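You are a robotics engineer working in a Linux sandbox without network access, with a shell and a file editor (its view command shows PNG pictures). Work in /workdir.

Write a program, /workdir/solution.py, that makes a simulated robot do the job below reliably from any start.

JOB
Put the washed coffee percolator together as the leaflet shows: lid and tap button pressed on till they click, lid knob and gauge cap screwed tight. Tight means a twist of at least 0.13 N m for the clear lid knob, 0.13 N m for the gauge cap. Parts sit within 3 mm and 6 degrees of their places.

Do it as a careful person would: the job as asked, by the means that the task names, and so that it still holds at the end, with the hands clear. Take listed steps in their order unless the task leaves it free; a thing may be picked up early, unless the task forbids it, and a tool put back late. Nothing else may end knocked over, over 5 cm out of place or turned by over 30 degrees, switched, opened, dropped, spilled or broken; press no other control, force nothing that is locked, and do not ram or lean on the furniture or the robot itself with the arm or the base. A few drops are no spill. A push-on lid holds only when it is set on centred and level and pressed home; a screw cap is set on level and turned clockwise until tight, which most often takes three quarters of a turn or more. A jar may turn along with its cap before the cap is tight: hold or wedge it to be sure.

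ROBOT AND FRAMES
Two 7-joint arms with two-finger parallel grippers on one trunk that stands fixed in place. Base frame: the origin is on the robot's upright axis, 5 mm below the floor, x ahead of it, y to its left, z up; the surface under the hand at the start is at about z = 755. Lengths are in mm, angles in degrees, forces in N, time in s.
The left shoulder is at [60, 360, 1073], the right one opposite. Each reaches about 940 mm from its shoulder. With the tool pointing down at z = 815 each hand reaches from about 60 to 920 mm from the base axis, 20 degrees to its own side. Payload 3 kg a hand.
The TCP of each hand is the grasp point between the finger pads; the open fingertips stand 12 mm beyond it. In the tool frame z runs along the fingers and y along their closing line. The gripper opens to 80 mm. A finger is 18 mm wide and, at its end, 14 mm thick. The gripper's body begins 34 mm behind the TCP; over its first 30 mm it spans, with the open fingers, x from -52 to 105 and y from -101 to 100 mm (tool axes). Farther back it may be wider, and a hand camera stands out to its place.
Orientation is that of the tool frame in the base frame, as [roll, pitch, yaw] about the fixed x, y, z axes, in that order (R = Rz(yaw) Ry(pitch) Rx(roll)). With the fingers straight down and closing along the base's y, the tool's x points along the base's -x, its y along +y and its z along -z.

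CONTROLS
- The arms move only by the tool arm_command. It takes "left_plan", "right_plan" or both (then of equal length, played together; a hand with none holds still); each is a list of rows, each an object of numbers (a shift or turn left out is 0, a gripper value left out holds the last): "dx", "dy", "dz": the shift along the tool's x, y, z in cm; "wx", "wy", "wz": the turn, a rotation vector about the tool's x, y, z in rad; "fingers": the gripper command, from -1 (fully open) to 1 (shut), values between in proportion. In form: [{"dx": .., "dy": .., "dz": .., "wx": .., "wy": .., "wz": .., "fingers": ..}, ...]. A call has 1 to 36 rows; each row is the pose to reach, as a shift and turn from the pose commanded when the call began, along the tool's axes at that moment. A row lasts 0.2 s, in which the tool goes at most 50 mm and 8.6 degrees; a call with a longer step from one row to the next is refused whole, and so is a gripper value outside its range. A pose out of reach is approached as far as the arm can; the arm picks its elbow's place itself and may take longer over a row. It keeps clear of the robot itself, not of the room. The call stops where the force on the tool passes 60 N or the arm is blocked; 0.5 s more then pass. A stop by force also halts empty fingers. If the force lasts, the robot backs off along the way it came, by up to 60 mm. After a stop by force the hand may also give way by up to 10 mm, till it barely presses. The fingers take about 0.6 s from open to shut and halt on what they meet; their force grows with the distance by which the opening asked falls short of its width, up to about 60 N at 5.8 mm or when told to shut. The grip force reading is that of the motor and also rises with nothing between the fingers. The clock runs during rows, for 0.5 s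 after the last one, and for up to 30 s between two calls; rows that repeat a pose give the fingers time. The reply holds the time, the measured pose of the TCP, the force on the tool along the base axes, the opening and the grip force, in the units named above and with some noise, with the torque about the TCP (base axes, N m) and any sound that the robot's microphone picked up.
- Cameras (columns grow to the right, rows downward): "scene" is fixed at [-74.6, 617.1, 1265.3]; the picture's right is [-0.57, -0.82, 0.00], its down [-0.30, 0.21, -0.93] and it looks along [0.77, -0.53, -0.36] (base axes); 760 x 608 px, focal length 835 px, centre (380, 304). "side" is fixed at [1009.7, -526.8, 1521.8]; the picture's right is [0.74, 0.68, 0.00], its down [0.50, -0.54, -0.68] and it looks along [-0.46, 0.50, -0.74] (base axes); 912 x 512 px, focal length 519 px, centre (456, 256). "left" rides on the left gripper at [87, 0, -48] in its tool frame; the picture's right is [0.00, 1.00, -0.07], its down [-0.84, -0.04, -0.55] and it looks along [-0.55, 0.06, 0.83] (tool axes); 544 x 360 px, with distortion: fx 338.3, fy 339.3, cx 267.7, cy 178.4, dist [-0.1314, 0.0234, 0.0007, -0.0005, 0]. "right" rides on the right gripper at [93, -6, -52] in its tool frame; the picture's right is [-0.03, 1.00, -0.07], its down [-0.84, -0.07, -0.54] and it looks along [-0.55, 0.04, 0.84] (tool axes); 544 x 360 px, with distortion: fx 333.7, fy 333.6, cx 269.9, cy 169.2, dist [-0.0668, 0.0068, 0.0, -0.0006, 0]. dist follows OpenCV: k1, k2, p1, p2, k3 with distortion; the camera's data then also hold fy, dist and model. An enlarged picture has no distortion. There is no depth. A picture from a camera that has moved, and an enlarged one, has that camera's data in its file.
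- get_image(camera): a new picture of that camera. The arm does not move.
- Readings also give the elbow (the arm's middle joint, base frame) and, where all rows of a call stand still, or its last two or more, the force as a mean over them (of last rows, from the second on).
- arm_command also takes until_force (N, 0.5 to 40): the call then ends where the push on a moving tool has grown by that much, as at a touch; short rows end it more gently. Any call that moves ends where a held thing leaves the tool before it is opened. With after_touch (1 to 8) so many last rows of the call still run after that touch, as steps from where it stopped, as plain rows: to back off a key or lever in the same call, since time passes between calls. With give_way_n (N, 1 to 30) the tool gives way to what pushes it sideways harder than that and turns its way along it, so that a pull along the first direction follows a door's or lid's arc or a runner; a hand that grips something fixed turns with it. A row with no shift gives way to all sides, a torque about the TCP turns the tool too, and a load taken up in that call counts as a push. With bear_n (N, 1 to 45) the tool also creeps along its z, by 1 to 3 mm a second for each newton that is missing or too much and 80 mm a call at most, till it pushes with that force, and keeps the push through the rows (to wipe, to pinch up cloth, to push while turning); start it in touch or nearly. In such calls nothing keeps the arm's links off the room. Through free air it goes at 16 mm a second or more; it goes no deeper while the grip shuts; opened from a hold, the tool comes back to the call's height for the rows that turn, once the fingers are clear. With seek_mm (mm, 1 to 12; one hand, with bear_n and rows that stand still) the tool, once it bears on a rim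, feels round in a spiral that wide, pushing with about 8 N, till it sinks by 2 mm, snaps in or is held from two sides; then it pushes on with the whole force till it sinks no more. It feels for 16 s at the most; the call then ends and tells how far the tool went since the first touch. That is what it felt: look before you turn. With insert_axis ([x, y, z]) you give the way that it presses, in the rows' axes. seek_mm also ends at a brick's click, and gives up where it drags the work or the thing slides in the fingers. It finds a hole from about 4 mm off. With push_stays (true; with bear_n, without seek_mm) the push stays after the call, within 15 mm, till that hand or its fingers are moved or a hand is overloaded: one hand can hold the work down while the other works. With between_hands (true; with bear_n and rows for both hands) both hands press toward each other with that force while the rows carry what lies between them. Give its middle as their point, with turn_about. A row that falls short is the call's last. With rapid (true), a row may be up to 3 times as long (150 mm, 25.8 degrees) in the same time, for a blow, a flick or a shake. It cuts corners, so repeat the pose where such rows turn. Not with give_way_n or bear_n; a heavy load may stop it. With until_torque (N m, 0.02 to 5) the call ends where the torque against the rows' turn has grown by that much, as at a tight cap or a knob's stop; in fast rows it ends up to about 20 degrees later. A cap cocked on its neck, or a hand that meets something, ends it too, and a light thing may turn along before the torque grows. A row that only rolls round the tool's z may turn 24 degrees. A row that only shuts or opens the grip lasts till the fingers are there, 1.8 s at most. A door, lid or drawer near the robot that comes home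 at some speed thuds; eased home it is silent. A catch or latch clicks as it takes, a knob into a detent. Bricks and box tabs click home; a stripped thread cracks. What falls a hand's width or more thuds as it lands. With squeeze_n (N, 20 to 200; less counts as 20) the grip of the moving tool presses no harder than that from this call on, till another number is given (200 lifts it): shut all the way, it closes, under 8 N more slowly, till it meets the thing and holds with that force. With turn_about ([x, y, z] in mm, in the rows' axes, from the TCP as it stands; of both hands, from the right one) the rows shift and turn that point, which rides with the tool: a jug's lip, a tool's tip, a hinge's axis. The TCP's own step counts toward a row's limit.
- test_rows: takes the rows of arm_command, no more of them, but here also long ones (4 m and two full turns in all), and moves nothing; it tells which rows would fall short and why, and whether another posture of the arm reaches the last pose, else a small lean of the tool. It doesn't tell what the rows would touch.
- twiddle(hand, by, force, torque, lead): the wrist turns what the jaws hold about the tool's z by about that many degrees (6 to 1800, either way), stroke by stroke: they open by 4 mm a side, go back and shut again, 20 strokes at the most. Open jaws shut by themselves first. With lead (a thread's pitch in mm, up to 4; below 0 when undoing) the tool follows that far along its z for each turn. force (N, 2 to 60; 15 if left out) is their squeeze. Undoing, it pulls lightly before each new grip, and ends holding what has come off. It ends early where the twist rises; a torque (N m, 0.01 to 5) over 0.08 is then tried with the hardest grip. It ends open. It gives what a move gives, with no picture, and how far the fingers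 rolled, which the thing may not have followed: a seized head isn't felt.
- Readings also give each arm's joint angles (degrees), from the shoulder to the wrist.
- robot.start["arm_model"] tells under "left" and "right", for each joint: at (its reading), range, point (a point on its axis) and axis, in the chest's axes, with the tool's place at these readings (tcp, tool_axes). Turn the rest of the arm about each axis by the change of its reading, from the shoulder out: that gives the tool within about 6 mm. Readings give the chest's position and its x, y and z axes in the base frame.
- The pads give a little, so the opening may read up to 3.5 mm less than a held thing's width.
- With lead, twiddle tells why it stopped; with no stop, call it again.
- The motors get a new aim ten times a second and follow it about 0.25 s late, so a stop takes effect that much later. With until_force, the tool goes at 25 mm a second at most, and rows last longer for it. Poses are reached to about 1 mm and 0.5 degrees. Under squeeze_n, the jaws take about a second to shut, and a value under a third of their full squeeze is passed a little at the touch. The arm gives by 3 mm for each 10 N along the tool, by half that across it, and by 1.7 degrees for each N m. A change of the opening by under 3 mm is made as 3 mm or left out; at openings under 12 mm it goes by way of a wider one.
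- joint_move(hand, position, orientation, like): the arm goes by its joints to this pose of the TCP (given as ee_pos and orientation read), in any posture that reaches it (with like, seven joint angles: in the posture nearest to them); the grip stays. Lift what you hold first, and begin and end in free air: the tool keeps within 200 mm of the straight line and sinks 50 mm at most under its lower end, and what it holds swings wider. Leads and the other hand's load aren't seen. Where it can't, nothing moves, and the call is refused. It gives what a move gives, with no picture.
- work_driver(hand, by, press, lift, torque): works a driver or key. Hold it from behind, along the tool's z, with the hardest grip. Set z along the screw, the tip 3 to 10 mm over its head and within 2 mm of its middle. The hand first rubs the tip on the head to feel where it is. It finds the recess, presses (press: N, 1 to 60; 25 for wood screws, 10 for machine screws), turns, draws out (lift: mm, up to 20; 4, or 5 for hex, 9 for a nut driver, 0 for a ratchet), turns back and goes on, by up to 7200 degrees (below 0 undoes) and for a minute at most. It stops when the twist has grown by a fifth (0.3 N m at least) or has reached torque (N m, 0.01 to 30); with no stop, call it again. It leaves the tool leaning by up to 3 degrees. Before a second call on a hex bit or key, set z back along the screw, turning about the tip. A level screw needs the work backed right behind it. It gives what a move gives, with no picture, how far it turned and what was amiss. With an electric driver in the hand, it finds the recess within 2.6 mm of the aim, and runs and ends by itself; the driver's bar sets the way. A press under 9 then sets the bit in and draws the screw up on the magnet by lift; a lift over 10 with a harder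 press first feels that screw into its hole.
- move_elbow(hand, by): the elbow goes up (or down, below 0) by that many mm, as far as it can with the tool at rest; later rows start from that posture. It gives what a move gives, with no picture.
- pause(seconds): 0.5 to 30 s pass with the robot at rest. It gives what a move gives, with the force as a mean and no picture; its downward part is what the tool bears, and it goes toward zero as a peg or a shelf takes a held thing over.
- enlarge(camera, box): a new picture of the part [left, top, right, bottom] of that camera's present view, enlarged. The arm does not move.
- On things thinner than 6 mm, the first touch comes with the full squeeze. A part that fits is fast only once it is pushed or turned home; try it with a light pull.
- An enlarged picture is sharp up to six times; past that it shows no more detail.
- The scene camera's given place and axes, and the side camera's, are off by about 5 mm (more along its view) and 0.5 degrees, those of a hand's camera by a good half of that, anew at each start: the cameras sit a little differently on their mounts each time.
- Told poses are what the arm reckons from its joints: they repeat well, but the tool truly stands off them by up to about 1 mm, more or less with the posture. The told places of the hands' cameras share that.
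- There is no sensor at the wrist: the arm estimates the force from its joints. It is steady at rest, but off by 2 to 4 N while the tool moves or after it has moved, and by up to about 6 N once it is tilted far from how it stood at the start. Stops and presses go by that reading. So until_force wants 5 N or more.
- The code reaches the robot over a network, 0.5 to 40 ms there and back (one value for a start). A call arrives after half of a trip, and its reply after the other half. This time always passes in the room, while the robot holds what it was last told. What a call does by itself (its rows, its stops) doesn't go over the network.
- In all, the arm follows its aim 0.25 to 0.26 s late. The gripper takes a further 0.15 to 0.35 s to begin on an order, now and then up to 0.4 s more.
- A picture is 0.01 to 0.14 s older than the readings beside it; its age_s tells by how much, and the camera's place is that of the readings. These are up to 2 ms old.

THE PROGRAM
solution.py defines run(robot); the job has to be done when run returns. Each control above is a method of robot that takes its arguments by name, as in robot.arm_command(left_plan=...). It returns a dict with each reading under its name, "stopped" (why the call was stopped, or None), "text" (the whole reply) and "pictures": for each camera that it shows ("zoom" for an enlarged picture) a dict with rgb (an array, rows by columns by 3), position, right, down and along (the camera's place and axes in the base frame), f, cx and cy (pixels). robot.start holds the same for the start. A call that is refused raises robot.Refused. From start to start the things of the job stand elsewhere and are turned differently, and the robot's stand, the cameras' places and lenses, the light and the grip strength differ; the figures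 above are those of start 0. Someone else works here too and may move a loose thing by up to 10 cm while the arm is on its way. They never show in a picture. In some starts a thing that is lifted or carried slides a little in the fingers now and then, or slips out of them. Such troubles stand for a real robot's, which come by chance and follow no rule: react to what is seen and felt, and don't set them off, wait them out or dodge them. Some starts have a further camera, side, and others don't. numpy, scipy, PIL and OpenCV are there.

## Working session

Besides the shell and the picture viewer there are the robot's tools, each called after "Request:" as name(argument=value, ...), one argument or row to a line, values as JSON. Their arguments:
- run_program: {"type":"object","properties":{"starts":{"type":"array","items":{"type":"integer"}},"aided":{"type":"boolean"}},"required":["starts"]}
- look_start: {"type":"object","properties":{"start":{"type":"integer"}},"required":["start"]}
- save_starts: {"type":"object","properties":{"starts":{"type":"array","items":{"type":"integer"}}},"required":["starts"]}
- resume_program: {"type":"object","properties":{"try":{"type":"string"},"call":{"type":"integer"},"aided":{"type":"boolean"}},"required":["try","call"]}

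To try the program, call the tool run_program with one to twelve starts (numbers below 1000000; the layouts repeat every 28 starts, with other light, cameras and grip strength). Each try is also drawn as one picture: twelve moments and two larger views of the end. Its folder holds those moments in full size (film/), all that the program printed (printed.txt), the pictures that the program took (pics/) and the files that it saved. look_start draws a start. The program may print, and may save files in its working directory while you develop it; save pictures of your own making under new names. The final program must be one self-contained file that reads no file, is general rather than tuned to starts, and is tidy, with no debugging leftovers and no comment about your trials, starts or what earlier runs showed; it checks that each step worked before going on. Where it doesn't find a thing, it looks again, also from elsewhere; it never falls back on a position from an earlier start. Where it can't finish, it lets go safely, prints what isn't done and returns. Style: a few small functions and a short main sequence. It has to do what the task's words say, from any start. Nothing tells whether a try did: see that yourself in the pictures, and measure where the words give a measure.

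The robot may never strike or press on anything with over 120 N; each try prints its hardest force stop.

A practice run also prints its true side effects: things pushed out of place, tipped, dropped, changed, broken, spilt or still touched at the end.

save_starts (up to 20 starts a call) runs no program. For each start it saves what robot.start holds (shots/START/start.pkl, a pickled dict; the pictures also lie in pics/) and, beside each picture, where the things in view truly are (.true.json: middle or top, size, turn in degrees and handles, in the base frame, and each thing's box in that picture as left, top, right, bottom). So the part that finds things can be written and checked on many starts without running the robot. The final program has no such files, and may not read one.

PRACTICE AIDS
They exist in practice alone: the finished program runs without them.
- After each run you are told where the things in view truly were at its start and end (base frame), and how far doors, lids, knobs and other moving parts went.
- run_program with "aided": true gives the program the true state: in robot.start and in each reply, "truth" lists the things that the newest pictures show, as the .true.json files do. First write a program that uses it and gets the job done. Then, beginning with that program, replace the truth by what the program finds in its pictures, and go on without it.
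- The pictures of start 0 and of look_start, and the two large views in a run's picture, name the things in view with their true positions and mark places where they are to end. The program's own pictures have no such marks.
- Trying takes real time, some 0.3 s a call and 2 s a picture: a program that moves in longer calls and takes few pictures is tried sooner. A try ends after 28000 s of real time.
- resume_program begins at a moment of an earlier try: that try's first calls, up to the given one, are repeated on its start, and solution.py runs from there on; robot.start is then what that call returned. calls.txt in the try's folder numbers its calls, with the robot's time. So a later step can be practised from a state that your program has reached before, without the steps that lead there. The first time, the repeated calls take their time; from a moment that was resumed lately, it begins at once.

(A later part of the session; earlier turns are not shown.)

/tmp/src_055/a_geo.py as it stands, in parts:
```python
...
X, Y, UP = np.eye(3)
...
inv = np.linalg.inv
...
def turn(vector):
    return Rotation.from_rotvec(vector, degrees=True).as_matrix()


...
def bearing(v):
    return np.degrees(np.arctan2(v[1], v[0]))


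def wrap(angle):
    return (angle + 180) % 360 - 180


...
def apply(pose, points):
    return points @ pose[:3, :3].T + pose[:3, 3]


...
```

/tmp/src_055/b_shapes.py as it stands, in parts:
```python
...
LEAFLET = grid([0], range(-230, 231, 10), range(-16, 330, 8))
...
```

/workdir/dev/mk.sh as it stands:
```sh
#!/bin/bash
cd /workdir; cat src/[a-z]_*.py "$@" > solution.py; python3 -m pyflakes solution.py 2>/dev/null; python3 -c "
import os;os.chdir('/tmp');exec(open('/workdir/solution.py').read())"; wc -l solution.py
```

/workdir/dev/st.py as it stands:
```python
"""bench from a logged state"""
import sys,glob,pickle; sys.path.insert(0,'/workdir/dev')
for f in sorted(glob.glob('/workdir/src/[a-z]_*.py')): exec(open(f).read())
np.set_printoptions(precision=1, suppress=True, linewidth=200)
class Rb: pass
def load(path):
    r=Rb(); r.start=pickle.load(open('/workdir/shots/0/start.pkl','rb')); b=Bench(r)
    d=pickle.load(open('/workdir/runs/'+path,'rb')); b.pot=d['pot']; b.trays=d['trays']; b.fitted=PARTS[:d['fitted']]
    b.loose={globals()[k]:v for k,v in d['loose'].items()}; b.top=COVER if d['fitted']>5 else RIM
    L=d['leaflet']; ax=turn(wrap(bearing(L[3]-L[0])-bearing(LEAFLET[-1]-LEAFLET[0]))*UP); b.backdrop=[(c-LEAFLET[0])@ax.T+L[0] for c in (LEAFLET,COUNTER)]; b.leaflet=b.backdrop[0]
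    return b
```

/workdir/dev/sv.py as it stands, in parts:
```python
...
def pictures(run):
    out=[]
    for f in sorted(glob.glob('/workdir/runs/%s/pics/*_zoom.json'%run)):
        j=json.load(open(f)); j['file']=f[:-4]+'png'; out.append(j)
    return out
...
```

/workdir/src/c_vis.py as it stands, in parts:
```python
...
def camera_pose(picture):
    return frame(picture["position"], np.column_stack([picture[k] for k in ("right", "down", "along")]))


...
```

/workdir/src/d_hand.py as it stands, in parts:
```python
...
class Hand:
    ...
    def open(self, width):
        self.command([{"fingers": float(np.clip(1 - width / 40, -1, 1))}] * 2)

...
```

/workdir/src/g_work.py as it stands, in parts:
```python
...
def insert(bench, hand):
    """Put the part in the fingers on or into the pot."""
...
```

Request:
run_program(
  starts=[224,225,226,227,228,229,230,231,232,233],
  aided=false,
)

```text
start 224: the program ran to its end; ended at 1008 s after 650 calls; force stops 0; side effects: none; picture: runs/056_start224/film.png
truly, at the start (base frame, mm): coffee percolator middle [643.0, 19.0, 856.0], turned -103.0 degrees; pump stem middle [598.0, 340.0, 838.0], turned 171.0 degrees; basket spring middle [502.0, 253.0, 770.0], turned 120.0 degrees; brass collar middle [724.0, 253.0, 765.0], turned -82.0 degrees; coffee basket middle [626.0, 245.0, 781.0], turned -14.0 degrees; spreader plate middle [755.0, 350.0, 769.0], turned -16.0 degrees; gauge tube middle [666.0, -297.0, 823.0], turned 17.0 degrees; percolator lid middle [775.0, -223.0, 776.0], turned -179.0 degrees; clear lid knob middle [641.0, -216.0, 774.0], turned -79.0 degrees; gauge cap middle [596.0, -239.0, 773.0], turned -122.0 degrees; tap button middle [632.0, -287.0, 771.0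], turned 14.0 degrees; green parts tray middle [718.0, -239.0, 767.0], turned -73.0 degrees; coffee percolator leaflet middle [883.0, 41.0, 1042.0], turned -84.0 degrees; green parts tray middle [634.0, 311.0, 763.0], turned -87.0 degrees; mash mill crank middle [1055.0, 150.0, 1070.0], turned to -0.0 degrees (shut 0.0, open 360.0)
truly, at the end (base frame, mm): coffee percolator middle [655.0, 18.0, 856.0], turned -79.0 degrees; pump stem middle [680.0, 23.0, 876.0], turned 133.0 degrees; brass collar middle [679.0, 24.0, 888.0], turned 178.0 degrees; coffee basket middle [679.0, 24.0, 914.0], turned -36.0 degrees; spreader plate middle [680.0, 24.0, 943.0], turned -79.0 degrees; gauge tube middle [624.0, -53.0, 877.0], turned 33.0 degrees; percolator lid middle [679.0, 23.0, 964.0], turned -95.0 degrees; clear lid knob middle [679.0, 23.0, 987.0], turned 4.0 degrees; gauge cap middle [624.0, -53.0, 933.0], turned 58.0 degrees; tap button middle [573.0, 2.0, 837.0], turned -85.0 degrees; coffee percolator leaflet middle [883.0, 41.0, 1042.0], turned -84.0 degrees
truly, parts that move: mash mill crank turns from 0 (shut) to 360 (open) degrees: -0 at the start, -0 to -0 on the way, -0 at the end; cheese grater crank turns from 0 (shut) to 360 (open) degrees: -0 at the start, -0 to -0 on the way, -0 at the end
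The percolator is put together.

start 225: the program ran to its end; ended at 979 s after 622 calls; force stops 0; side effects: none; picture: runs/056_start225/film.png
truly, at the start (base frame, mm): coffee percolator middle [633.0, 146.0, 844.0], turned -77.0 degrees; pump stem middle [615.0, 360.0, 826.0], turned 7.0 degrees; basket spring middle [650.0, 322.0, 756.0], turned 98.0 degrees; brass collar middle [503.0, 476.0, 751.0], turned -65.0 degrees; coffee basket middle [481.0, 339.0, 767.0], turned -114.0 degrees; spreader plate middle [678.0, 477.0, 757.0], turned -145.0 degrees; gauge tube middle [570.0, -155.0, 811.0], turned 62.0 degrees; percolator lid middle [725.0, -54.0, 762.0], turned 123.0 degrees; clear lid knob middle [591.0, -30.0, 760.0], turned 149.0 degrees; gauge cap middle [538.0, -139.0, 759.0], turned -157.0 degrees; tap button middle [535.0, -56.0, 757.0], turned -53.0 degrees; green parts tray middle [556.0, 413.0, 748.0], turned -83.0 degrees; coffee percolator leaflet middle [834.0, 197.0, 1028.0], turned -83.0 degrees; green parts tray middle [648.0, -83.0, 753.0], turned -85.0 degrees
truly, at the end (base frame, mm): coffee percolator middle [642.0, 144.0, 844.0], turned -91.0 degrees; pump stem middle [666.0, 143.0, 865.0], turned -22.0 degrees; basket spring middle [665.0, 142.0, 864.0], turned -39.0 degrees; brass collar middle [665.0, 143.0, 878.0], turned -19.0 degrees; coffee basket middle [665.0, 143.0, 904.0], turned -36.0 degrees; spreader plate middle [666.0, 142.0, 934.0], turned 139.0 degrees; gauge tube middle [594.0, 80.0, 866.0], turned 73.0 degrees; percolator lid middle [666.0, 143.0, 956.0], turned 14.0 degrees; clear lid knob middle [666.0, 143.0, 979.0], turned 117.0 degrees; gauge cap middle [594.0, 80.0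, 924.0], turned -8.0 degrees; tap button middle [555.0, 146.0, 825.0], turned 160.0 degrees; coffee percolator leaflet middle [835.0, 197.0, 1028.0], turned -83.0 degrees
truly, parts that move: mash mill crank turns from 0 (shut) to 360 (open) degrees: -0 at the start, -0 to -0 on the way, -0 at the end
The percolator is put together.

start 226: the program ran to its end; ended at 1083 s after 694 calls; force stops 0; side effects: none; picture: runs/056_start226/film.png
truly, at the start (base frame, mm): coffee percolator middle [730.0, 100.0, 863.0], turned -80.0 degrees; pump stem middle [585.0, 321.0, 843.0], turned 30.0 degrees; basket spring middle [640.0, 284.0, 771.0], turned 126.0 degrees; brass collar middle [753.0, 427.0, 766.0], turned -133.0 degrees; coffee basket middle [719.0, 346.0, 783.0], turned 41.0 degrees; spreader plate middle [834.0, 467.0, 770.0], turned 127.0 degrees; gauge tube middle [744.0, -236.0, 829.0], turned -154.0 degrees; percolator lid middle [854.0, -114.0, 778.0], turned 167.0 degrees; clear lid knob middle [705.0, -127.0, 776.0], turned -15.0 degrees; gauge cap middle [673.0, -243.0, 775.0], turned -174.0 degrees; tap button middle [640.0, -163.0, 773.0], turned -131.0 degrees; green parts tray middle [796.0, -163.0, 769.0], turned -74.0 degrees; green parts tray middle [736.0, 403.0, 763.0], turned -82.0 degrees; coffee percolator leaflet middle [1001.0, 138.0, 1043.0], turned -84.0 degrees
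truly, at the end (base frame, mm): coffee percolator middle [741.0, 101.0, 863.0], turned -89.0 degrees; pump stem middle [767.0, 102.0, 884.0], turned 45.0 degrees; basket spring middle [769.0, 102.0, 883.0], turned 124.0 degrees; brass collar middle [768.0, 101.0, 898.0], turned -132.0 degrees; coffee basket middle [767.0, 102.0, 925.0], turned 8.0 degrees; spreader plate middle [767.0, 102.0, 956.0], turned 45.0 degrees; gauge tube middle [694.0, 32.0, 885.0], turned -178.0 degrees; percolator lid middle [767.0, 102.0, 979.0], turned -155.0 degrees; clear lid knob middle [767.0, 102.0, 1003.0], turned -137.0 degrees; gauge cap middle [695.0, 32.0, 945.0], turned 63.0 degrees; tap button middle [652.0, 99.0, 843.0], turned -142.0 degrees
truly, parts that move: mash mill crank turns from 0 (shut) to 360 (open) degrees: -0 at the start, -0 to -0 on the way, -0 at the end
Trouble: the right hand fell short
The percolator is put together.

start 227: the program ran to its end; ended at 352 s after 225 calls; force stops 0; side effects: none; picture: runs/056_start227/film.png
truly, at the start (base frame, mm): coffee percolator middle [705.0, -68.0, 854.0], turned -88.0 degrees; pump stem middle [637.0, 228.0, 836.0], turned -32.0 degrees; basket spring middle [791.0, 66.0, 765.0], turned 166.0 degrees; brass collar middle [585.0, 247.0, 760.0], turned 151.0 degrees; coffee basket middle [727.0, 123.0, 776.0], turned 75.0 degrees; spreader plate middle [813.0, 248.0, 765.0], turned 142.0 degrees; gauge tube middle [603.0, -378.0, 821.0], turned 97.0 degrees; percolator lid middle [749.0, -278.0, 771.0], turned 32.0 degrees; clear lid knob middle [622.0, -220.0, 769.0], turned -65.0 degrees; gauge cap middle [561.0, -351.0, 768.0], turned -94.0 degrees; tap button middle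 [576.0, -248.0, 766.0], turned -47.0 degrees; green parts tray middle [733.0, 179.0, 757.0], turned -97.0 degrees; green parts tray middle [691.0, -309.0, 762.0], turned -91.0 degrees; coffee percolator leaflet middle [953.0, -97.0, 1036.0], turned -97.0 degrees
truly, at the end (base frame, mm): coffee percolator middle [705.0, -68.0, 854.0], turned -88.0 degrees; pump stem middle [730.0, -66.0, 875.0], turned -13.0 degrees; basket spring middle [729.0, -66.0, 874.0], turned -162.0 degrees; brass collar middle [729.0, -66.0, 888.0], turned -73.0 degrees; coffee basket middle [730.0, -67.0, 915.0], turned 122.0 degrees; spreader plate middle [812.0, 247.0, 766.0], turned 144.0 degrees; gauge tube middle [603.0, -378.0, 821.0], turned 97.0 degrees; percolator lid middle [749.0, -278.0, 771.0], turned 32.0 degrees; clear lid knob middle [622.0, -220.0, 769.0], turned -65.0 degrees; gauge cap middle [561.0, -351.0, 768.0], turned -94.0 degrees; tap button middle [576.0, -248.0, 766.0], turned -47.0 degrees
truly, parts that move: mash mill crank turns from 0 (shut) to 360 (open) degrees: -0 at the start, -0 to -0 on the way, -0 at the end
Trouble: the spreader plate is stuck fast in the tray's rim
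Not done: spreader plate, lid, lid knob, gauge tube, gauge cap, tap button

start 228: the program ran to its end; ended at 1129 s after 709 calls; force stops 0; side effects: none; picture: runs/056_start228/film.png
truly, at the start (base frame, mm): coffee percolator middle [472.0, -65.0, 856.0], turned -90.0 degrees; pump stem middle [667.0, -329.0, 837.0], turned -154.0 degrees; basket spring middle [460.0, -243.0, 768.0], turned 110.0 degrees; brass collar middle [552.0, -381.0, 763.0], turned -80.0 degrees; coffee basket middle [550.0, -255.0, 779.0], turned 178.0 degrees; spreader plate middle [459.0, -350.0, 767.0], turned 130.0 degrees; gauge tube middle [634.0, 277.0, 823.0], turned -27.0 degrees; percolator lid middle [456.0, 229.0, 774.0], turned -135.0 degrees; clear lid knob middle [589.0, 159.0, 772.0], turned 123.0 degrees; gauge cap middle [669.0, 194.0, 771.0], turned 62.0 degrees; tap button middle [638.0, 140.0, 769.0], turned -109.0 degrees; coffee percolator leaflet middle [761.0, -59.0, 1040.0], turned -95.0 degrees; green parts tray middle [551.0, 217.0, 765.0], turned 72.0 degrees; green parts tray middle [544.0, -328.0, 760.0], turned 79.0 degrees; cheese grater crank middle [923.0, -355.0, 1061.0], turned to -0.0 degrees (shut 0.0, open 360.0); cheese bowl middle [917.0, -463.0, 912.0], turned -131.0 degrees
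truly, at the end (base frame, mm): coffee percolator middle [477.0, -62.0, 856.0], turned -99.0 degrees; basket spring middle [504.0, -66.0, 875.0], turned 38.0 degrees; brass collar middle [503.0, -66.0, 890.0], turned -120.0 degrees; coffee basket middle [503.0, -67.0, 916.0], turned -91.0 degrees; spreader plate middle [502.0, -66.0, 945.0], turned 41.0 degrees; gauge tube middle [422.0, -118.0, 878.0], turned -88.0 degrees; percolator lid middle [502.0, -66.0, 968.0], turned -101.0 degrees; clear lid knob middle [502.0, -66.0, 991.0], turned 4.0 degrees; gauge cap middle [422.0, -119.0, 935.0], turned -102.0 degrees; tap button middle [392.0, -48.0, 837.0], turned -84.0 degrees
truly, parts that move: cheese grater crank turns from 0 (shut) to 360 (open) degrees: -0 at the start, -0 to -0 on the way, -0 at the end; mash mill crank turns from 0 (shut) to 360 (open) degrees: -0 at the start, -0 to -0 on the way, -0 at the end
Trouble: something is in the way of the tap button
The percolator is put together.

start 229: the program ran to its end; ended at 1060 s after 675 calls; force stops 0; side effects: none; picture: runs/056_start229/film.png
truly, at the start (base frame, mm): coffee percolator middle [583.0, 11.0, 848.0], turned -99.0 degrees; pump stem middle [648.0, 380.0, 829.0], turned 163.0 degrees; basket spring middle [528.0, 219.0, 759.0], turned -141.0 degrees; brass collar middle [511.0, 395.0, 754.0], turned 54.0 degrees; coffee basket middle [621.0, 286.0, 771.0], turned 130.0 degrees; spreader plate middle [739.0, 304.0, 758.0], turned -56.0 degrees; gauge tube middle [502.0, -347.0, 815.0], turned 131.0 degrees; percolator lid middle [645.0, -267.0, 766.0], turned 11.0 degrees; clear lid knob middle [508.0, -217.0, 764.0], turned -140.0 degrees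; gauge cap middle [448.0, -329.0, 763.0], turned -108.0 degrees; tap button middle [443.0, -214.0, 760.0], turned 140.0 degrees; green parts tray middle [576.0, -291.0, 757.0], turned -93.0 degrees; coffee percolator leaflet middle [846.0, -5.0, 1031.0], turned -93.0 degrees; green parts tray middle [635.0, 295.0, 752.0], turned -99.0 degrees
truly, at the end (base frame, mm): coffee percolator middle [584.0, 16.0, 848.0], turned -87.0 degrees; pump stem middle [609.0, 18.0, 869.0], turned 136.0 degrees; basket spring middle [609.0, 19.0, 868.0], turned -113.0 degrees; brass collar middle [608.0, 19.0, 882.0], turned 117.0 degrees; coffee basket middle [609.0, 18.0, 908.0], turned 117.0 degrees; spreader plate middle [609.0, 18.0, 938.0], turned -66.0 degrees; gauge tube middle [541.0, -51.0, 870.0], turned 147.0 degrees; percolator lid middle [609.0, 18.0, 960.0], turned 26.0 degrees; clear lid knob middle [609.0, 18.0, 983.0], turned 56.0 degrees; gauge cap middle [541.0, -51.0, 927.0], turned 64.0 degrees; tap button middle [497.0, 12.0, 829.0], turned -37.0 degrees
truly, parts that move: mash mill crank turns from 0 (shut) to 360 (open) degrees: -0 at the start, -0 to -0 on the way, -0 at the end; cheese grater crank turns from 0 (shut) to 360 (open) degrees: -0 at the start, -0 to -0 on the way, -0 at the end
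Trouble: the left hand fell short
The percolator is put together.

start 230: the program ran to its end; ended at 1137 s after 699 calls; force stops 0; side effects: none; picture: runs/056_start230/film.png
truly, at the start (base frame, mm): coffee percolator middle [723.0, 96.0, 855.0], turned -69.0 degrees; pump stem middle [720.0, 401.0, 776.0], turned 118.0 degrees; basket spring middle [806.0, 254.0, 768.0], turned 84.0 degrees; brass collar middle [603.0, 291.0, 764.0], turned 93.0 degrees; coffee basket middle [686.0, 288.0, 780.0], turned -83.0 degrees; spreader plate middle [725.0, 424.0, 771.0], turned 17.0 degrees; gauge tube middle [720.0, -219.0, 822.0], turned 3.0 degrees; percolator lid middle [827.0, -161.0, 775.0], turned -3.0 degrees; clear lid knob middle [728.0, -100.0, 773.0], turned -19.0 degrees; gauge cap middle [655.0, -212.0, 772.0], turned -58.0 degrees; tap button middle [645.0, -127.0, 770.0], turned -169.0 degrees; green parts tray middle [689.0, 341.0, 761.0], turned -83.0 degrees
truly, at the end (base frame, mm): coffee percolator middle [769.0, 33.0, 855.0], turned -82.0 degrees; pump stem middle [794.0, 37.0, 875.0], turned -172.0 degrees; basket spring middle [794.0, 37.0, 874.0], turned 21.0 degrees; brass collar middle [793.0, 37.0, 887.0], turned 73.0 degrees; coffee basket middle [793.0, 37.0, 913.0], turned -56.0 degrees; spreader plate middle [794.0, 37.0, 941.0], turned 53.0 degrees; gauge tube middle [733.0, -35.0, 876.0], turned -27.0 degrees; percolator lid middle [793.0, 36.0, 963.0], turned -58.0 degrees; clear lid knob middle [793.0, 36.0, 986.0], turned -66.0 degrees; gauge cap middle [733.0, -36.0, 932.0], turned 157.0 degrees; tap button middle [686.0, 22.0, 836.0], turned 22.0 degrees; coffee percolator leaflet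 middle [966.0, 122.0, 1041.0], turned -83.0 degrees; green parts tray middle [689.0, 344.0, 761.0], turned -83.0 degrees
truly, parts that move: mash mill crank turns from 0 (shut) to 360 (open) degrees: -0 at the start, -0 to -0 on the way, -0 at the end; cheese grater crank turns from 0 (shut) to 360 (open) degrees: -0 at the start, -0 to -0 on the way, -0 at the end
Trouble: the pump stem is not where it was seen
The percolator is put together.

start 231: the program ran to its end; ended at 1096 s after 694 calls; force stops 0; side effects: none; picture: runs/056_start231/film.png
truly, at the start (base frame, mm): coffee percolator middle [591.0, -7.0, 852.0], turned -102.0 degrees; pump stem middle [577.0, -189.0, 833.0], turned 59.0 degrees; basket spring middle [519.0, -393.0, 763.0], turned -96.0 degrees; brass collar middle [763.0, -354.0, 758.0], turned -64.0 degrees; coffee basket middle [587.0, -315.0, 774.0], turned 75.0 degrees; spreader plate middle [701.0, -210.0, 762.0], turned -85.0 degrees; gauge tube middle [545.0, 175.0, 819.0], turned 71.0 degrees; percolator lid middle [687.0, 282.0, 769.0], turned 0.0 degrees; clear lid knob middle [540.0, 321.0, 767.0], turned 104.0 degrees; gauge cap middle [512.0, 173.0, 767.0], turned 39.0 degrees; tap button middle [476.0, 260.0, 764.0], turned -146.0 degrees; green parts tray middle [613.0, -271.0, 755.0], turned -85.0 degrees; coffee percolator leaflet middle [841.0, -24.0, 1035.0], turned -94.0 degrees; green parts tray middle [616.0, 238.0, 760.0], turned -85.0 degrees; cheese grater crank middle [1012.0, -316.0, 1057.0], turned to -0.0 degrees (shut 0.0, open 360.0)
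truly, at the end (base frame, mm): coffee percolator middle [599.0, -12.0, 852.0], turned -79.0 degrees; pump stem middle [624.0, -7.0, 873.0], turned 88.0 degrees; basket spring middle [624.0, -7.0, 872.0], turned -51.0 degrees; brass collar middle [624.0, -7.0, 887.0], turned -16.0 degrees; coffee basket middle [624.0, -7.0, 913.0], turned 116.0 degrees; spreader plate middle [624.0, -6.0, 943.0], turned 12.0 degrees; gauge tube middle [567.0, -86.0, 874.0], turned 32.0 degrees; percolator lid middle [624.0, -7.0, 965.0], turned 8.0 degrees; clear lid knob middle [624.0, -7.0, 989.0], turned -21.0 degrees; gauge cap middle [566.0, -85.0, 932.0], turned 7.0 degrees; tap button middle [514.0, -29.0, 833.0], turned 21.0 degrees
truly, parts that move: cheese grater crank turns from 0 (shut) to 360 (open) degrees: -0 at the start, -0 to -0 on the way, -0 at the end; mash mill crank turns from 0 (shut) to 360 (open) degrees: -0 at the start, -0 to -0 on the way, -0 at the end
Trouble: stopped in row 9 (right hand): the held thing left the tool; the commanded pose is now the measured one
The percolator is put together.

start 232: the program ran to its end; ended at 313 s after 193 calls; force stops 0; side effects: none; picture: runs/056_start232/film.png
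truly, at the start (base frame, mm): coffee percolator middle [429.0, -86.0, 849.0], turned -82.0 degrees; pump stem middle [380.0, -375.0, 830.0], turned -1.0 degrees; basket spring middle [623.0, -388.0, 761.0], turned 116.0 degrees; brass collar middle [265.0, 49.0, 757.0], turned -3.0 degrees; coffee basket middle [438.0, -290.0, 772.0], turned -179.0 degrees; spreader plate middle [547.0, -252.0, 760.0], turned -71.0 degrees; gauge tube middle [367.0, 144.0, 816.0], turned 13.0 degrees; percolator lid middle [451.0, 237.0, 767.0], turned -162.0 degrees; clear lid knob middle [340.0, 238.0, 765.0], turned -66.0 degrees; gauge cap middle [293.0, 157.0, 764.0], turned -28.0 degrees; tap button middle [283.0, 243.0, 762.0], turned 121.0 degrees; coffee percolator leaflet middle [675.0, -44.0, 1033.0], turned -85.0 degrees; mash mill crank middle [850.0, 61.0, 1061.0], turned to -0.0 degrees (shut 0.0, open 360.0); green parts tray middle [473.0, -329.0, 753.0], turned -71.0 degrees; green parts tray middle [408.0, 198.0, 758.0], turned -79.0 degrees
truly, at the end (base frame, mm): coffee percolator middle [429.0, -86.0, 849.0], turned -82.0 degrees; pump stem middle [453.0, -83.0, 869.0], turned -53.0 degrees; brass collar middle [263.0, 51.0, 758.0], turned -4.0 degrees; coffee basket middle [438.0, -290.0, 772.0], turned -179.0 degrees; spreader plate middle [547.0, -252.0, 760.0], turned -71.0 degrees; gauge tube middle [364.0, 146.0, 816.0], turned 13.0 degrees; percolator lid middle [448.0, 240.0, 767.0], turned -162.0 degrees; clear lid knob middle [338.0, 240.0, 765.0], turned -65.0 degrees; gauge cap middle [290.0, 159.0, 764.0], turned -28.0 degrees; tap button middle [280.0, 245.0, 762.0], turned 122.0 degrees; green parts tray middle [405.0, 201.0, 758.0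], turned -79.0 degrees
truly, parts that move: mash mill crank turns from 0 (shut) to 360 (open) degrees: -0 at the start, -0 to -0 on the way, -0 at the end
Trouble: something is in the way of the brass collar
Trouble: the brass collar is stuck fast in the tray's rim
Not done: brass collar, coffee basket, spreader plate, lid, lid knob, gauge tube, gauge cap, tap button

start 233: the program ran to its end; ended at 1048 s after 637 calls; force stops 0; side effects: none; picture: runs/056_start233/film.png
truly, at the start (base frame, mm): coffee percolator middle [574.0, 142.0, 845.0], turned -103.0 degrees; pump stem middle [670.0, -207.0, 826.0], turned -50.0 degrees; basket spring middle [752.0, -26.0, 756.0], turned -142.0 degrees; brass collar middle [764.0, -207.0, 751.0], turned -33.0 degrees; coffee basket middle [670.0, -90.0, 767.0], turned 155.0 degrees; spreader plate middle [553.0, -107.0, 755.0], turned -155.0 degrees; gauge tube middle [685.0, 456.0, 811.0], turned 12.0 degrees; percolator lid middle [537.0, 385.0, 762.0], turned -167.0 degrees; clear lid knob middle [673.0, 341.0, 760.0], turned -26.0 degrees; gauge cap middle [716.0, 472.0, 759.0], turned 171.0 degrees; tap button middle [741.0, 388.0, 757.0], turned 102.0 degrees; coffee percolator leaflet middle [865.0, 150.0, 1027.0], turned -88.0 degrees; green parts tray middle [673.0, -128.0, 748.0], turned 98.0 degrees; green parts tray middle [628.0, 404.0, 753.0], turned 101.0 degrees
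truly, at the end (base frame, mm): coffee percolator middle [589.0, 132.0, 845.0], turned -98.0 degrees; pump stem middle [614.0, 129.0, 865.0], turned -54.0 degrees; basket spring middle [614.0, 129.0, 864.0], turned -78.0 degrees; brass collar middle [614.0, 129.0, 879.0], turned -48.0 degrees; coffee basket middle [614.0, 128.0, 905.0], turned 177.0 degrees; spreader plate middle [615.0, 129.0, 935.0], turned -120.0 degrees; gauge tube middle [534.0, 73.0, 866.0], turned -55.0 degrees; percolator lid middle [614.0, 129.0, 957.0], turned -132.0 degrees; clear lid knob middle [614.0, 129.0, 981.0], turned -81.0 degrees; gauge cap middle [534.0, 73.0, 924.0], turned -168.0 degrees; tap button middle [503.0, 144.0, 825.0], turned 112.0 degrees
truly, parts that move: mash mill crank turns from 0 (shut) to 360 (open) degrees: -0 at the start, -0 to -0 on the way, -0 at the end
The percolator is put together.
```

View /workdir/runs/056_start227/film.png

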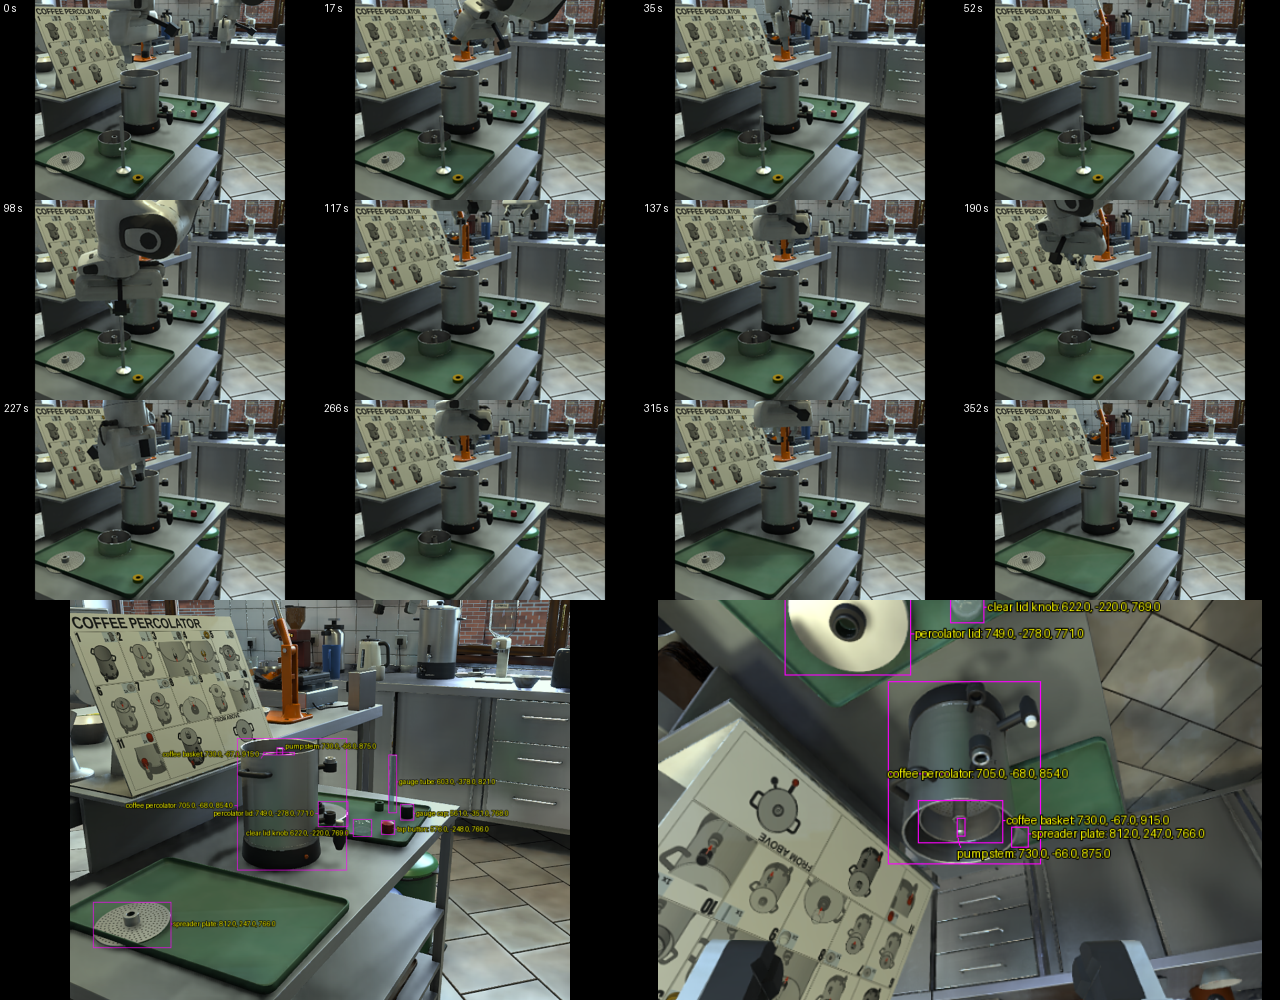

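View /workdir/runs/056_start231/film.png

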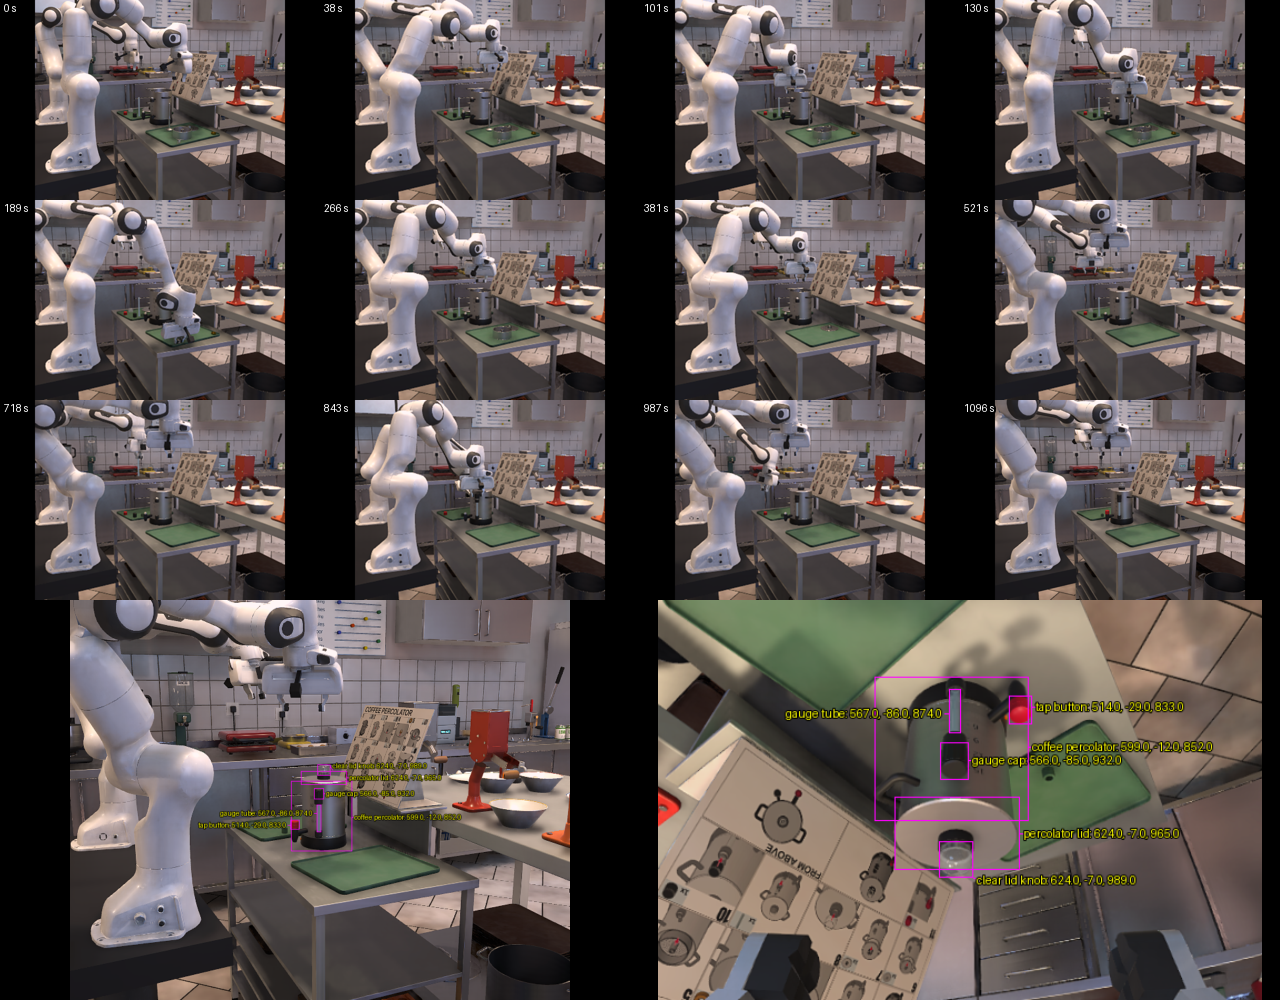

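```bash
cd /workdir; ls runs | awk -F_start '{l=$2%28; if(l==3||l==18||l==8||l==12) print $0" L"l}' | tr '\n' ' '; echo; grep -n "left the" runs/056_start231/calls.txt | head; ls runs/056_start227/pics/*.png | tail -5; ls runs/056_start232/pics/*.png | tail -5; tail -22 runs/056_start227/calls.txt
```

```text
013_start8 L8 014_start12 L12 014_start31 L3 014_start46 L18 024_start12 L12 026_start12 L12 028_start12 L12 030_start12 L12 031_start12 L12 032_start12 L12 033_start18 L18 033_start8 L8 034_start12 L12 035_start18 L18 036_start18 L18 037_start3 L3 038_start3 L3 039_start3 L3 040_start3 L3 041_start3 L3 042_start3 L3 043_start3 L3 044_start8 L8 048_start12 L12 048_start18 L18 048_start3 L3 048_start8 L8 051_start12 L12 051_start18 L18 051_start8 L8 052_start12 L12 056_start227 L3 056_start232 L8 
runs/056_start227/pics/230_zoom.png
runs/056_start227/pics/234_zoom.png
runs/056_start227/pics/236_zoom.png
runs/056_start227/pics/245_zoom.png
runs/056_start227/pics/247_zoom.png
runs/056_start232/pics/192_zoom.png
runs/056_start232/pics/199_zoom.png
runs/056_start232/pics/201_zoom.png
runs/056_start232/pics/210_zoom.png
runs/056_start232/pics/212_zoom.png
204 324.9 s arm_command
205 324.9 s enlarge
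206 327.6 s arm_command
207 327.7 s enlarge
208 329.4 s arm_command
209 331.6 s arm_command
210 332.7 s arm_command
211 333.8 s arm_command
212 334.9 s arm_command
213 336.2 s arm_command
214 337.3 s arm_command
215 337.3 s enlarge
216 338.8 s arm_command
217 338.8 s enlarge
218 340.6 s arm_command
219 341.9 s arm_command
220 344.8 s arm_command
221 345.7 s arm_command
222 346.8 s arm_command
223 349.3 s arm_command
224 350.6 s arm_command
225 351.5 s arm_command
```

```bash
cd /workdir && ls -t dev | head -60 | tr '\n' ' '; echo; cat dev/rs.sh; for r in 036_start18 041_start3 042_start3 043_start3 044_start8; do echo "=== $r"; tail -n 26 runs/$r/solution.py | cut -c1-200 | awk '/^def run|^def exp/{p=1} p'; echo ---; tail -n 8 runs/$r/printed.txt | cut -c1-170; done
```

```text
mem.py fk.py ins.py dbg2.py sv2.py res.py st.py ll.sh lg.sh lf.py sp.py sv.py where.py w3.py w4.py w1.py w2.py sa.py t10.py gv.py e9.py t13.py t12.py t9.py t11.py rs.sh fv.py sub.py mk.sh m.png t8.py t7.py src_v0 t6.py t5.py t3.py t4.py off.py cal.pkl t2.py e8.py m0.png dbg.py m1.png plan0.py e7.py e6.py e5.py state11.py e4.py t1.py truth.py prof2.py prof.py mount24.pkl cal0.py vis0.py e3.py e2.py e1.py 
#!/bin/bash
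# rs.sh statefile [script]: build a solution that resumes with that state
cd /workdir; python3 -c "print('STATE=',repr(open('$1','rb').read()))" > /tmp/state.py
cat > /tmp/cont.py <<'F'
def run(robot):
    b=rebuild(Spy(robot),STATE); print(all(persist(b,mount,p) for p in PARTS[len(b.fitted):])); b.park()
F
dev/mk.sh dev/dbg2.py dev/res.py /tmp/state.py ${2:-/tmp/cont.py}
=== 036_start18
def run(robot):
    t0=time.process_time()
    try: _run(Spy(robot))
    except SystemExit as e: print(e)
    print('t',ST['t'],'calls',ST['n'],'cpu %.0f'%(time.process_time()-t0))

# ---------------- resume support
def rebuild(robot,state):
    r=robot.pause(seconds=.5)
    pics={s:robot.get_image(camera=s)['pictures'][s] for s in('left','right')}
    robot.start=dict(r,pictures=pics,arm_model={'left':{'point':[[60,360,0]]},'right':{'point':[[60,-360,0]]}})
    robot.start.setdefault('chest position',[0,0,1073])
    b=Bench(robot); d=pickle.loads(state); b.pot=d['pot']; b.trays=d['trays']; b.fitted=PARTS[:d['fitted']]; b.surveys=d['surveys']
    b.loose={globals()[k]:v for k,v in d['loose'].items()}; b.top=COVER if d['fitted']>5 else RIM
    L=d['leaflet']; ax=turn(wrap(bearing(L[3]-L[0])-bearing(LEAFLET[-1]-LEAFLET[0]))*UP); b.leaflet=(LEAFLET-LEAFLET[0])@ax.T+L[0]
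    for h,(m,bias) in zip(b.hands,d['hands']): h.mount,h.bias=m,bias; h.note(h.reply)
    return b
STATE= b'\x80\x04\x95Q\t\x00\x00\x00\x00\x00\x00}\x94(\x8c\x03pot\x94\x8c\x16numpy._core.multiarray\x94\x8c\x0c_reconstruct\x94\x93\x94\x8c\x05numpy\x94\x8c\x07ndarray\x94\x93\x94K\x00\x85\x94C\x01b\x
def run(robot):
    b=rebuild(Spy(robot),STATE); h,o=b.hands; p0=h.pose.copy()
    def rep(tag): print(tag,h.at,h.reply['left_force'],h.torque,h.reply['right_force'],h.width,[(t['centre'],t.get('tilt')) for t in robot.get_image(camera='left').get('truth') if 'spreader' in t['nam
    g=frame([635,115,756],attitude(30,45)); o.shut(40); o.move(shifted(g,np.array([-140,-130,200]))); o.move(shifted(g,30*UP),step=15); o.feel(shifted(g,-10*UP)); o.bear(45,push_stays=True); rep('held
    h.shut(200)
    for z in (8,16,26,36):
        h.command(h.rows(h.line([shifted(p0,z*heading(199))],3))); rep(z)
---
held [902.77 210.92 767.59] [-0.1, -3.1, 5.8] -0.03 [0.6, 0.4, -0.6] 19.5 [([901.0, 212.0, 759.0], 5), ([769.0, 170.0, 750.0], 0)]
8 [898.67 211.82 768.29] [11.5, 5.2, 1.6] -0.12 [1.3, 1.3, 46.7] 19.8 [([897.0, 211.0, 759.0], 5), ([766.0, 169.0, 750.0], 0)]
16 [886.37 203.32 768.19] [14.1, 1.7, -4.5] -0.03 [1.3, 0.9, 46.3] 19.8 [([886.0, 203.0, 759.0], 5), ([755.0, 157.0, 750.0], 0)]
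26 [875.77 198.92 768.39] [-0.6, -2.3, 3.0] -0.12 [1.0, 0.4, 45.0] 19.5 [([876.0, 199.0, 759.0], 5), ([746.0, 151.0, 750.0], 0)]
36 [872.77 202.12 768.29] [15.7, -0.9, 0.7] 0.08 [0.8, 0.5, 45.9] 19.5 [([873.0, 202.0, 759.0], 5), ([744.0, 152.0, 750.0], 0)]
=== 041_start3
---
1 [812.51 252.63 774.91] [13.3, 12.9, -0.3] 20.8 None
2 [811.71 250.83 774.91] [11.0, 15.8, 1.2] 20.0 None
3 [810.71 250.83 775.31] [14.6, 16.7, 1.0] 20.0 None
4 [809.31 250.13 775.51] [21.7, 21.2, -0.5] 20.0 None
 [809.21 249.93 775.51] [18.9, 22.0, 1.9] [-0.05, 0.12, -0.58] 20.0 | H [642.29 109.27 767.69] [-20.8, -17.4, 47.1] [('spreader ', [808.0, 251.0, 766.0], 5, 145.0), ('gre
5 [807.41 249.13 775.51] [24.2, 25.9, 2.8] 20.0 None
6 [807.51 249.73 774.81] [0.1, 2.2, 2.1] 20.0 stopped in row 3 (right hand): the force on the tool passed its limit at 63 N (the readings are from after the stop); the co
end [807.01 249.33 775.11] [-2.1, 1.0, 3.2] [-0.08, 0.4, -0.44] 20.0 | H [641.09 108.27 767.69] [2.0, 1.8, 1.2] [('spreader ', [806.0, 250.0, 766.0], 5, 146.0), ('green p
=== 042_start3
def run(robot):
    robot=Spy(robot); b=rebuild(robot,STATE); part=PARTS[len(b.fitted)]; pose=b.loose[part.shape]; at=pose[:3,3]
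    hand=min(b.hands,key=lambda h:norm(h.at-at)); helper=b.other(hand)
    hand.way=[hand.pose,shifted(hand.pose,30*UP),shifted(hand.pose,[-50,0,240])]
    tray=min(b.trays,key=lambda t:norm(t.mean(0)-at))
    mids=(tray+np.roll(tray,1,0))/2; ns=unit(tray.mean(0)-mids); ds=((at-mids)*ns).sum(1); inward=ns[ds.argmin()]
    print('gaps',ds,'inward',inward)
    opts=[]
    for d,a,lean in product((130,160,190,220),range(-60,61,15),(0,20,35,50)):
        p=at+d*turn(a*UP)@inward; p[2]=b.ground(p)+droop(lean)+2
        if within(widened(tray,-35),p):
            pl=plan(b,helper,[frame(p,attitude(bearing(at-p)+k,lean)) for k in(-30,0,30)],0)
            opts.append((pl.risk+(a/25)**2+((190-d-2*lean)/20 if 190-d-2*lean>0 else 0),d,a,lean,pl.way))
    r,d,a,lean,way=min(opts,key=first); print('helper',r,d,a,lean,way[0][:3,3],helper.angles(way[0]))
    def show(tag):
        T=robot.get_image(camera='scene')['truth']; p=[t for t in T if t['name']==NM[part.shape]][0]; t=min((t for t in T if t['name']=='green parts tray'),key=lambda t:norm(np.subtract(t['centre'],p[
        r=robot.pause(seconds=.5); hand.note(r); helper.note(r)
        print(tag,hand.at.round(1),r[hand.side+'_force'],'| H',helper.at.round(1),r[helper.side+'_force'],'rel',(turn(-t['yaw']*UP)@np.subtract(p['centre'],t['centre'])).round(1),p['yaw']-t['yaw'],p['
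    helper.shut(40); b.enter(helper,way); helper.move(way[1],step=CAREFUL); print(helper.feel(shifted(way[0],-8*UP))); helper.bear(34,push_stays=True)
    pull=unit((helper.at-at)*[1,1,0]); mid=hand.at.copy()
    hand.open(40); hand.move(shifted(hand.pose,3*UP)); tool=frame(mid-1*UP,attitude(bearing(pull)+90,0)); hand.move(shifted(tool,4*UP)); hand.feel(shifted(tool,-3*UP))
    hand.shut(200); show('held'); p0=hand.pose.copy()
    for k in range(12):
        r=hand.command([{}]*1 and [{'dx':0}]*30,bear_n=min(45,30+3*k),insert_axis=(hand.pose[:3,:3].T@pull).tolist(),push_stays=True)
        show(k)
        if hand.width<5 or r['stopped']: print(r['stopped']); break
---
gaps [108.35 193.38 252.28  41.24] inward [-0.11 -0.99  0.  ]
helper 3.711530857012253 220 -45 0 [641.82 109.5  768.66] [68.6  0.   0. ]
True
held [814.3 252.2 774.4] [5.7, 7.6, 2.6] | H [644.3 112.8 767.8] [-7.7, -3.7, 35.7] rel [-76.5  71.6   9. ] 239.0 5 tray [735.0, 184.0] -95.0
0 [801.4 244.7 775.8] [-0.2, 0.3, -0.6] | H [642.5 110.5 767.9] [1.6, 1.9, 1.7] rel [-75.3  71.7   9. ] 240.0 5 tray [728.0, 171.0] -91.0
stopped in row 15 (right hand): the force on the tool passed its limit at 75 N (the readings are from after the stop); the commanded pose is now the measured one
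=== 043_start3
def run(robot):
    robot=Spy(robot); b=rebuild(robot,STATE)
    hand=min(b.hands,key=lambda h:h.at[2])
    def test(tag):
        tw=[]
        for by in 3,2,2,2,-3,-2,-2,-2:
            hand.twist(by,3); tw.append(np.sign(by)*hand.torque)
        print(tag,np.round(tw,2),'%.2f'%np.mean(tw))
    test('down')
    hand.move(shifted(hand.pose,6*UP),step=10); test('6')
    hand.move(shifted(hand.pose,14*UP),step=10); test('20')
    hand.move(shifted(hand.pose,-19*UP),step=10); hand.open(hand.width+14); hand.move(shifted(hand.pose,30*UP),step=10); test('air'); test('air')
---
down [ 0.   -0.01 -0.05 -0.08  0.05  0.14  0.08  0.16] 0.04
6 [-0.2  -0.07 -0.21 -0.02  0.14  0.01 -0.04  0.07] -0.04
20 [-0.1  -0.18 -0.15 -0.22  0.16  0.14  0.02 -0.07] -0.05
air [-0.16 -0.06  0.   -0.15  0.2   0.23  0.21  0.25] 0.07
air [-0.16 -0.15 -0.15 -0.07  0.01  0.06  0.05  0.13] -0.04
=== 044_start8
def run(robot):
    robot=Spy(robot); b=rebuild(robot,STATE)
    hand=min(b.hands,key=lambda h:h.at[2])
    def test(tag):
        tw=[]
        for by in 3,2,2,2,-3,-2,-2,-2:
            hand.twist(by,3); tw.append(np.sign(by)*hand.torque)
        print(tag,np.round(tw,2),'%.2f'%np.mean(tw))
    test('down')
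    hand.move(shifted(hand.pose,6*UP),step=10); test('6')
    hand.move(shifted(hand.pose,14*UP),step=10); test('20')
    hand.move(shifted(hand.pose,-19*UP),step=10); hand.open(hand.width+14); hand.move(shifted(hand.pose,30*UP),step=10); test('air'); test('air')
---
down [0.17 0.29 0.22 0.17 0.27 0.08 0.22 0.2 ] 0.20
6 [ 0.07 -0.04  0.06  0.11  0.09  0.16  0.07  0.2 ] 0.09
20 [ 0.04 -0.05 -0.05 -0.01  0.15  0.09  0.12  0.15] 0.06
air [-0.07 -0.07 -0.06 -0.08  0.08  0.07  0.01 -0.02] -0.02
air [ 0.1  -0.02 -0.05 -0.03  0.1   0.08  0.06  0.07] 0.04
```

```bash
cd /workdir && ls shots | tr '\n' ' '; ls shots/3 shots/3/pics; python3 - <<'E'
import json
d=json.load(open('/workdir/shots/3/pics/000_scene.true.json'))
d=d if isinstance(d,list) else d.get('things',d)
print([t for t in d if 'leaflet' in str(t)])
E
cat dev/sv.py | head -20
```

```text
0 1 10 104 11 12 124 13 14 15 16 17 18 19 2 20 21 22 23 24 25 26 27 3 4 5 6 64 68 7 76 8 81 9 92 96 shots/3:
pics
start.pkl

shots/3/pics:
000_left.json
000_left.png
000_left.true.json
000_right.json
000_right.png
000_right.true.json
000_scene.json
000_scene.png
000_scene.true.json
000_side.json
000_side.png
000_side.true.json
[]
"""replay the first survey of a logged run"""
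import sys,json,os; sys.path.insert(0,'/workdir/dev')
from st import *
import st
def pictures(run):
    out=[]
    for f in sorted(glob.glob('/workdir/runs/%s/pics/*_zoom.json'%run)):
        j=json.load(open(f)); j['file']=f[:-4]+'png'; out.append(j)
    return out
def first_survey(run):
    s=sorted(glob.glob('/workdir/runs/%s/state*.pkl'%run),key=lambda f:int(f.split('state')[1][:-4]))
    b=load(s[0].split('runs/')[1]); d=pickle.load(open(s[0],'rb')); b.middle=b.pot[:3,3]
    for h,(m,bias) in zip(b.hands,d['hands']): h.mount,h.bias=m,bias
    P=pictures(run); stations=[]; i=0
    while len(stations)<4:
        if all(norm(np.subtract(P[i]['position'],p['position']))<2 for p in P[i:i+5]):
            stations.append([View(dict(p,rgb=cv2.imread(p['file'])[...,::-1].copy()),b.hands[len(stations)//2]) for p in P[i:i+5]]); i+=4
            h=b.hands[(len(stations)-1)//2]; h.pose=stations[-1][0].given@inv(h.camera); h.width=80; h.mask_fingers(*stations[-1])
        i+=1
    d=pickle.load(open(s[1],'rb')); b.trays=d['trays']; b.loose={getattr(st,k):v for k,v in d['loose'].items()}
```

```bash
cd /workdir && cat > dev/lr.py <<'E'
import sys; sys.path.insert(0,'/workdir/dev')
from sv import *
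import warnings; warnings.simplefilter('ignore')
runs={}
for f in sorted(glob.glob('/workdir/runs/0[45]*_start*/state*.pkl')):
    r=f.split('/')[3]
    if int(r[:3])>=45: runs[int(r.split('start')[1])%28]=r
out={}
for l,r in sorted(runs.items()):
    f=sorted(glob.glob('/workdir/runs/%s/state*.pkl'%r),key=lambda f:int(f.split('state')[1][:-4]))[0]
    L=pickle.load(open(f,'rb'))['leaflet']; ax=turn(wrap(bearing(L[3]-L[0])-bearing(LEAFLET[-1]-LEAFLET[0]))*UP)
    z,y=np.meshgrid(np.arange(300,0,-.85),np.arange(220,-220,-.95),indexing='ij')
    P=(np.stack([.53*z+8,y,z],-1)-LEAFLET[0])@ax.T+L[0]
    best=np.zeros(z.shape); img=np.zeros(z.shape+(3,),np.uint8)
    pics=pictures(r)[:40]
    for c in('scene','side','left','right'):
        g='/workdir/shots/%d/pics/000_%s.json'%(l,c)
        if os.path.exists(g) and c=='scene': pics.append(dict(json.load(open(g)),file=g[:-4]+'png'))
    for p in pics:
        q=apply(inv(camera_pose(p)),P); uv=np.float32(q[...,:2]/q[...,2:]*p['f']+[p['cx'],p['cy']])
        im=cv2.imread(p['file']); ok=(q[...,2]>0)&(uv>0).all(-1)&(uv<im.shape[1::-1]).all(-1)
        if 'zoom' in p['file'] and p['f']<600: ok&=uv[...,1]<.72*im.shape[0]
        if not ok.any(): continue
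        du,dv=np.gradient(uv,axis=(0,1)); res=np.sqrt(abs(du[...,0]*dv[...,1]-du[...,1]*dv[...,0]))
        s=ok*min(np.median(res[ok]),1.1)*ok.mean()**.3
        w=cv2.remap(im,uv,None,cv2.INTER_CUBIC); img[s>best]=w[s>best]; best=np.maximum(best,s)
    cv2.putText(img,str(l),(2,22),0,.8,(0,0,255),2); out[l]=img
print(sorted(out)); T=list(out.values()); T+=[0*T[0]]*(32-len(T))
for k in range(2): cv2.imwrite('/tmp/lf%d.png'%k,np.vstack([np.hstack(T[16*k+4*i:16*k+4*i+4]) for i in range(4-k)]))
E
OMP_NUM_THREADS=1 python3 dev/lr.py
```

```text
[0, 1, 2, 3, 4, 5, 6, 7, 8, 9, 10, 11, 12, 13, 14, 15, 16, 17, 18, 19, 20, 21, 22, 23, 24, 25, 26, 27]
```

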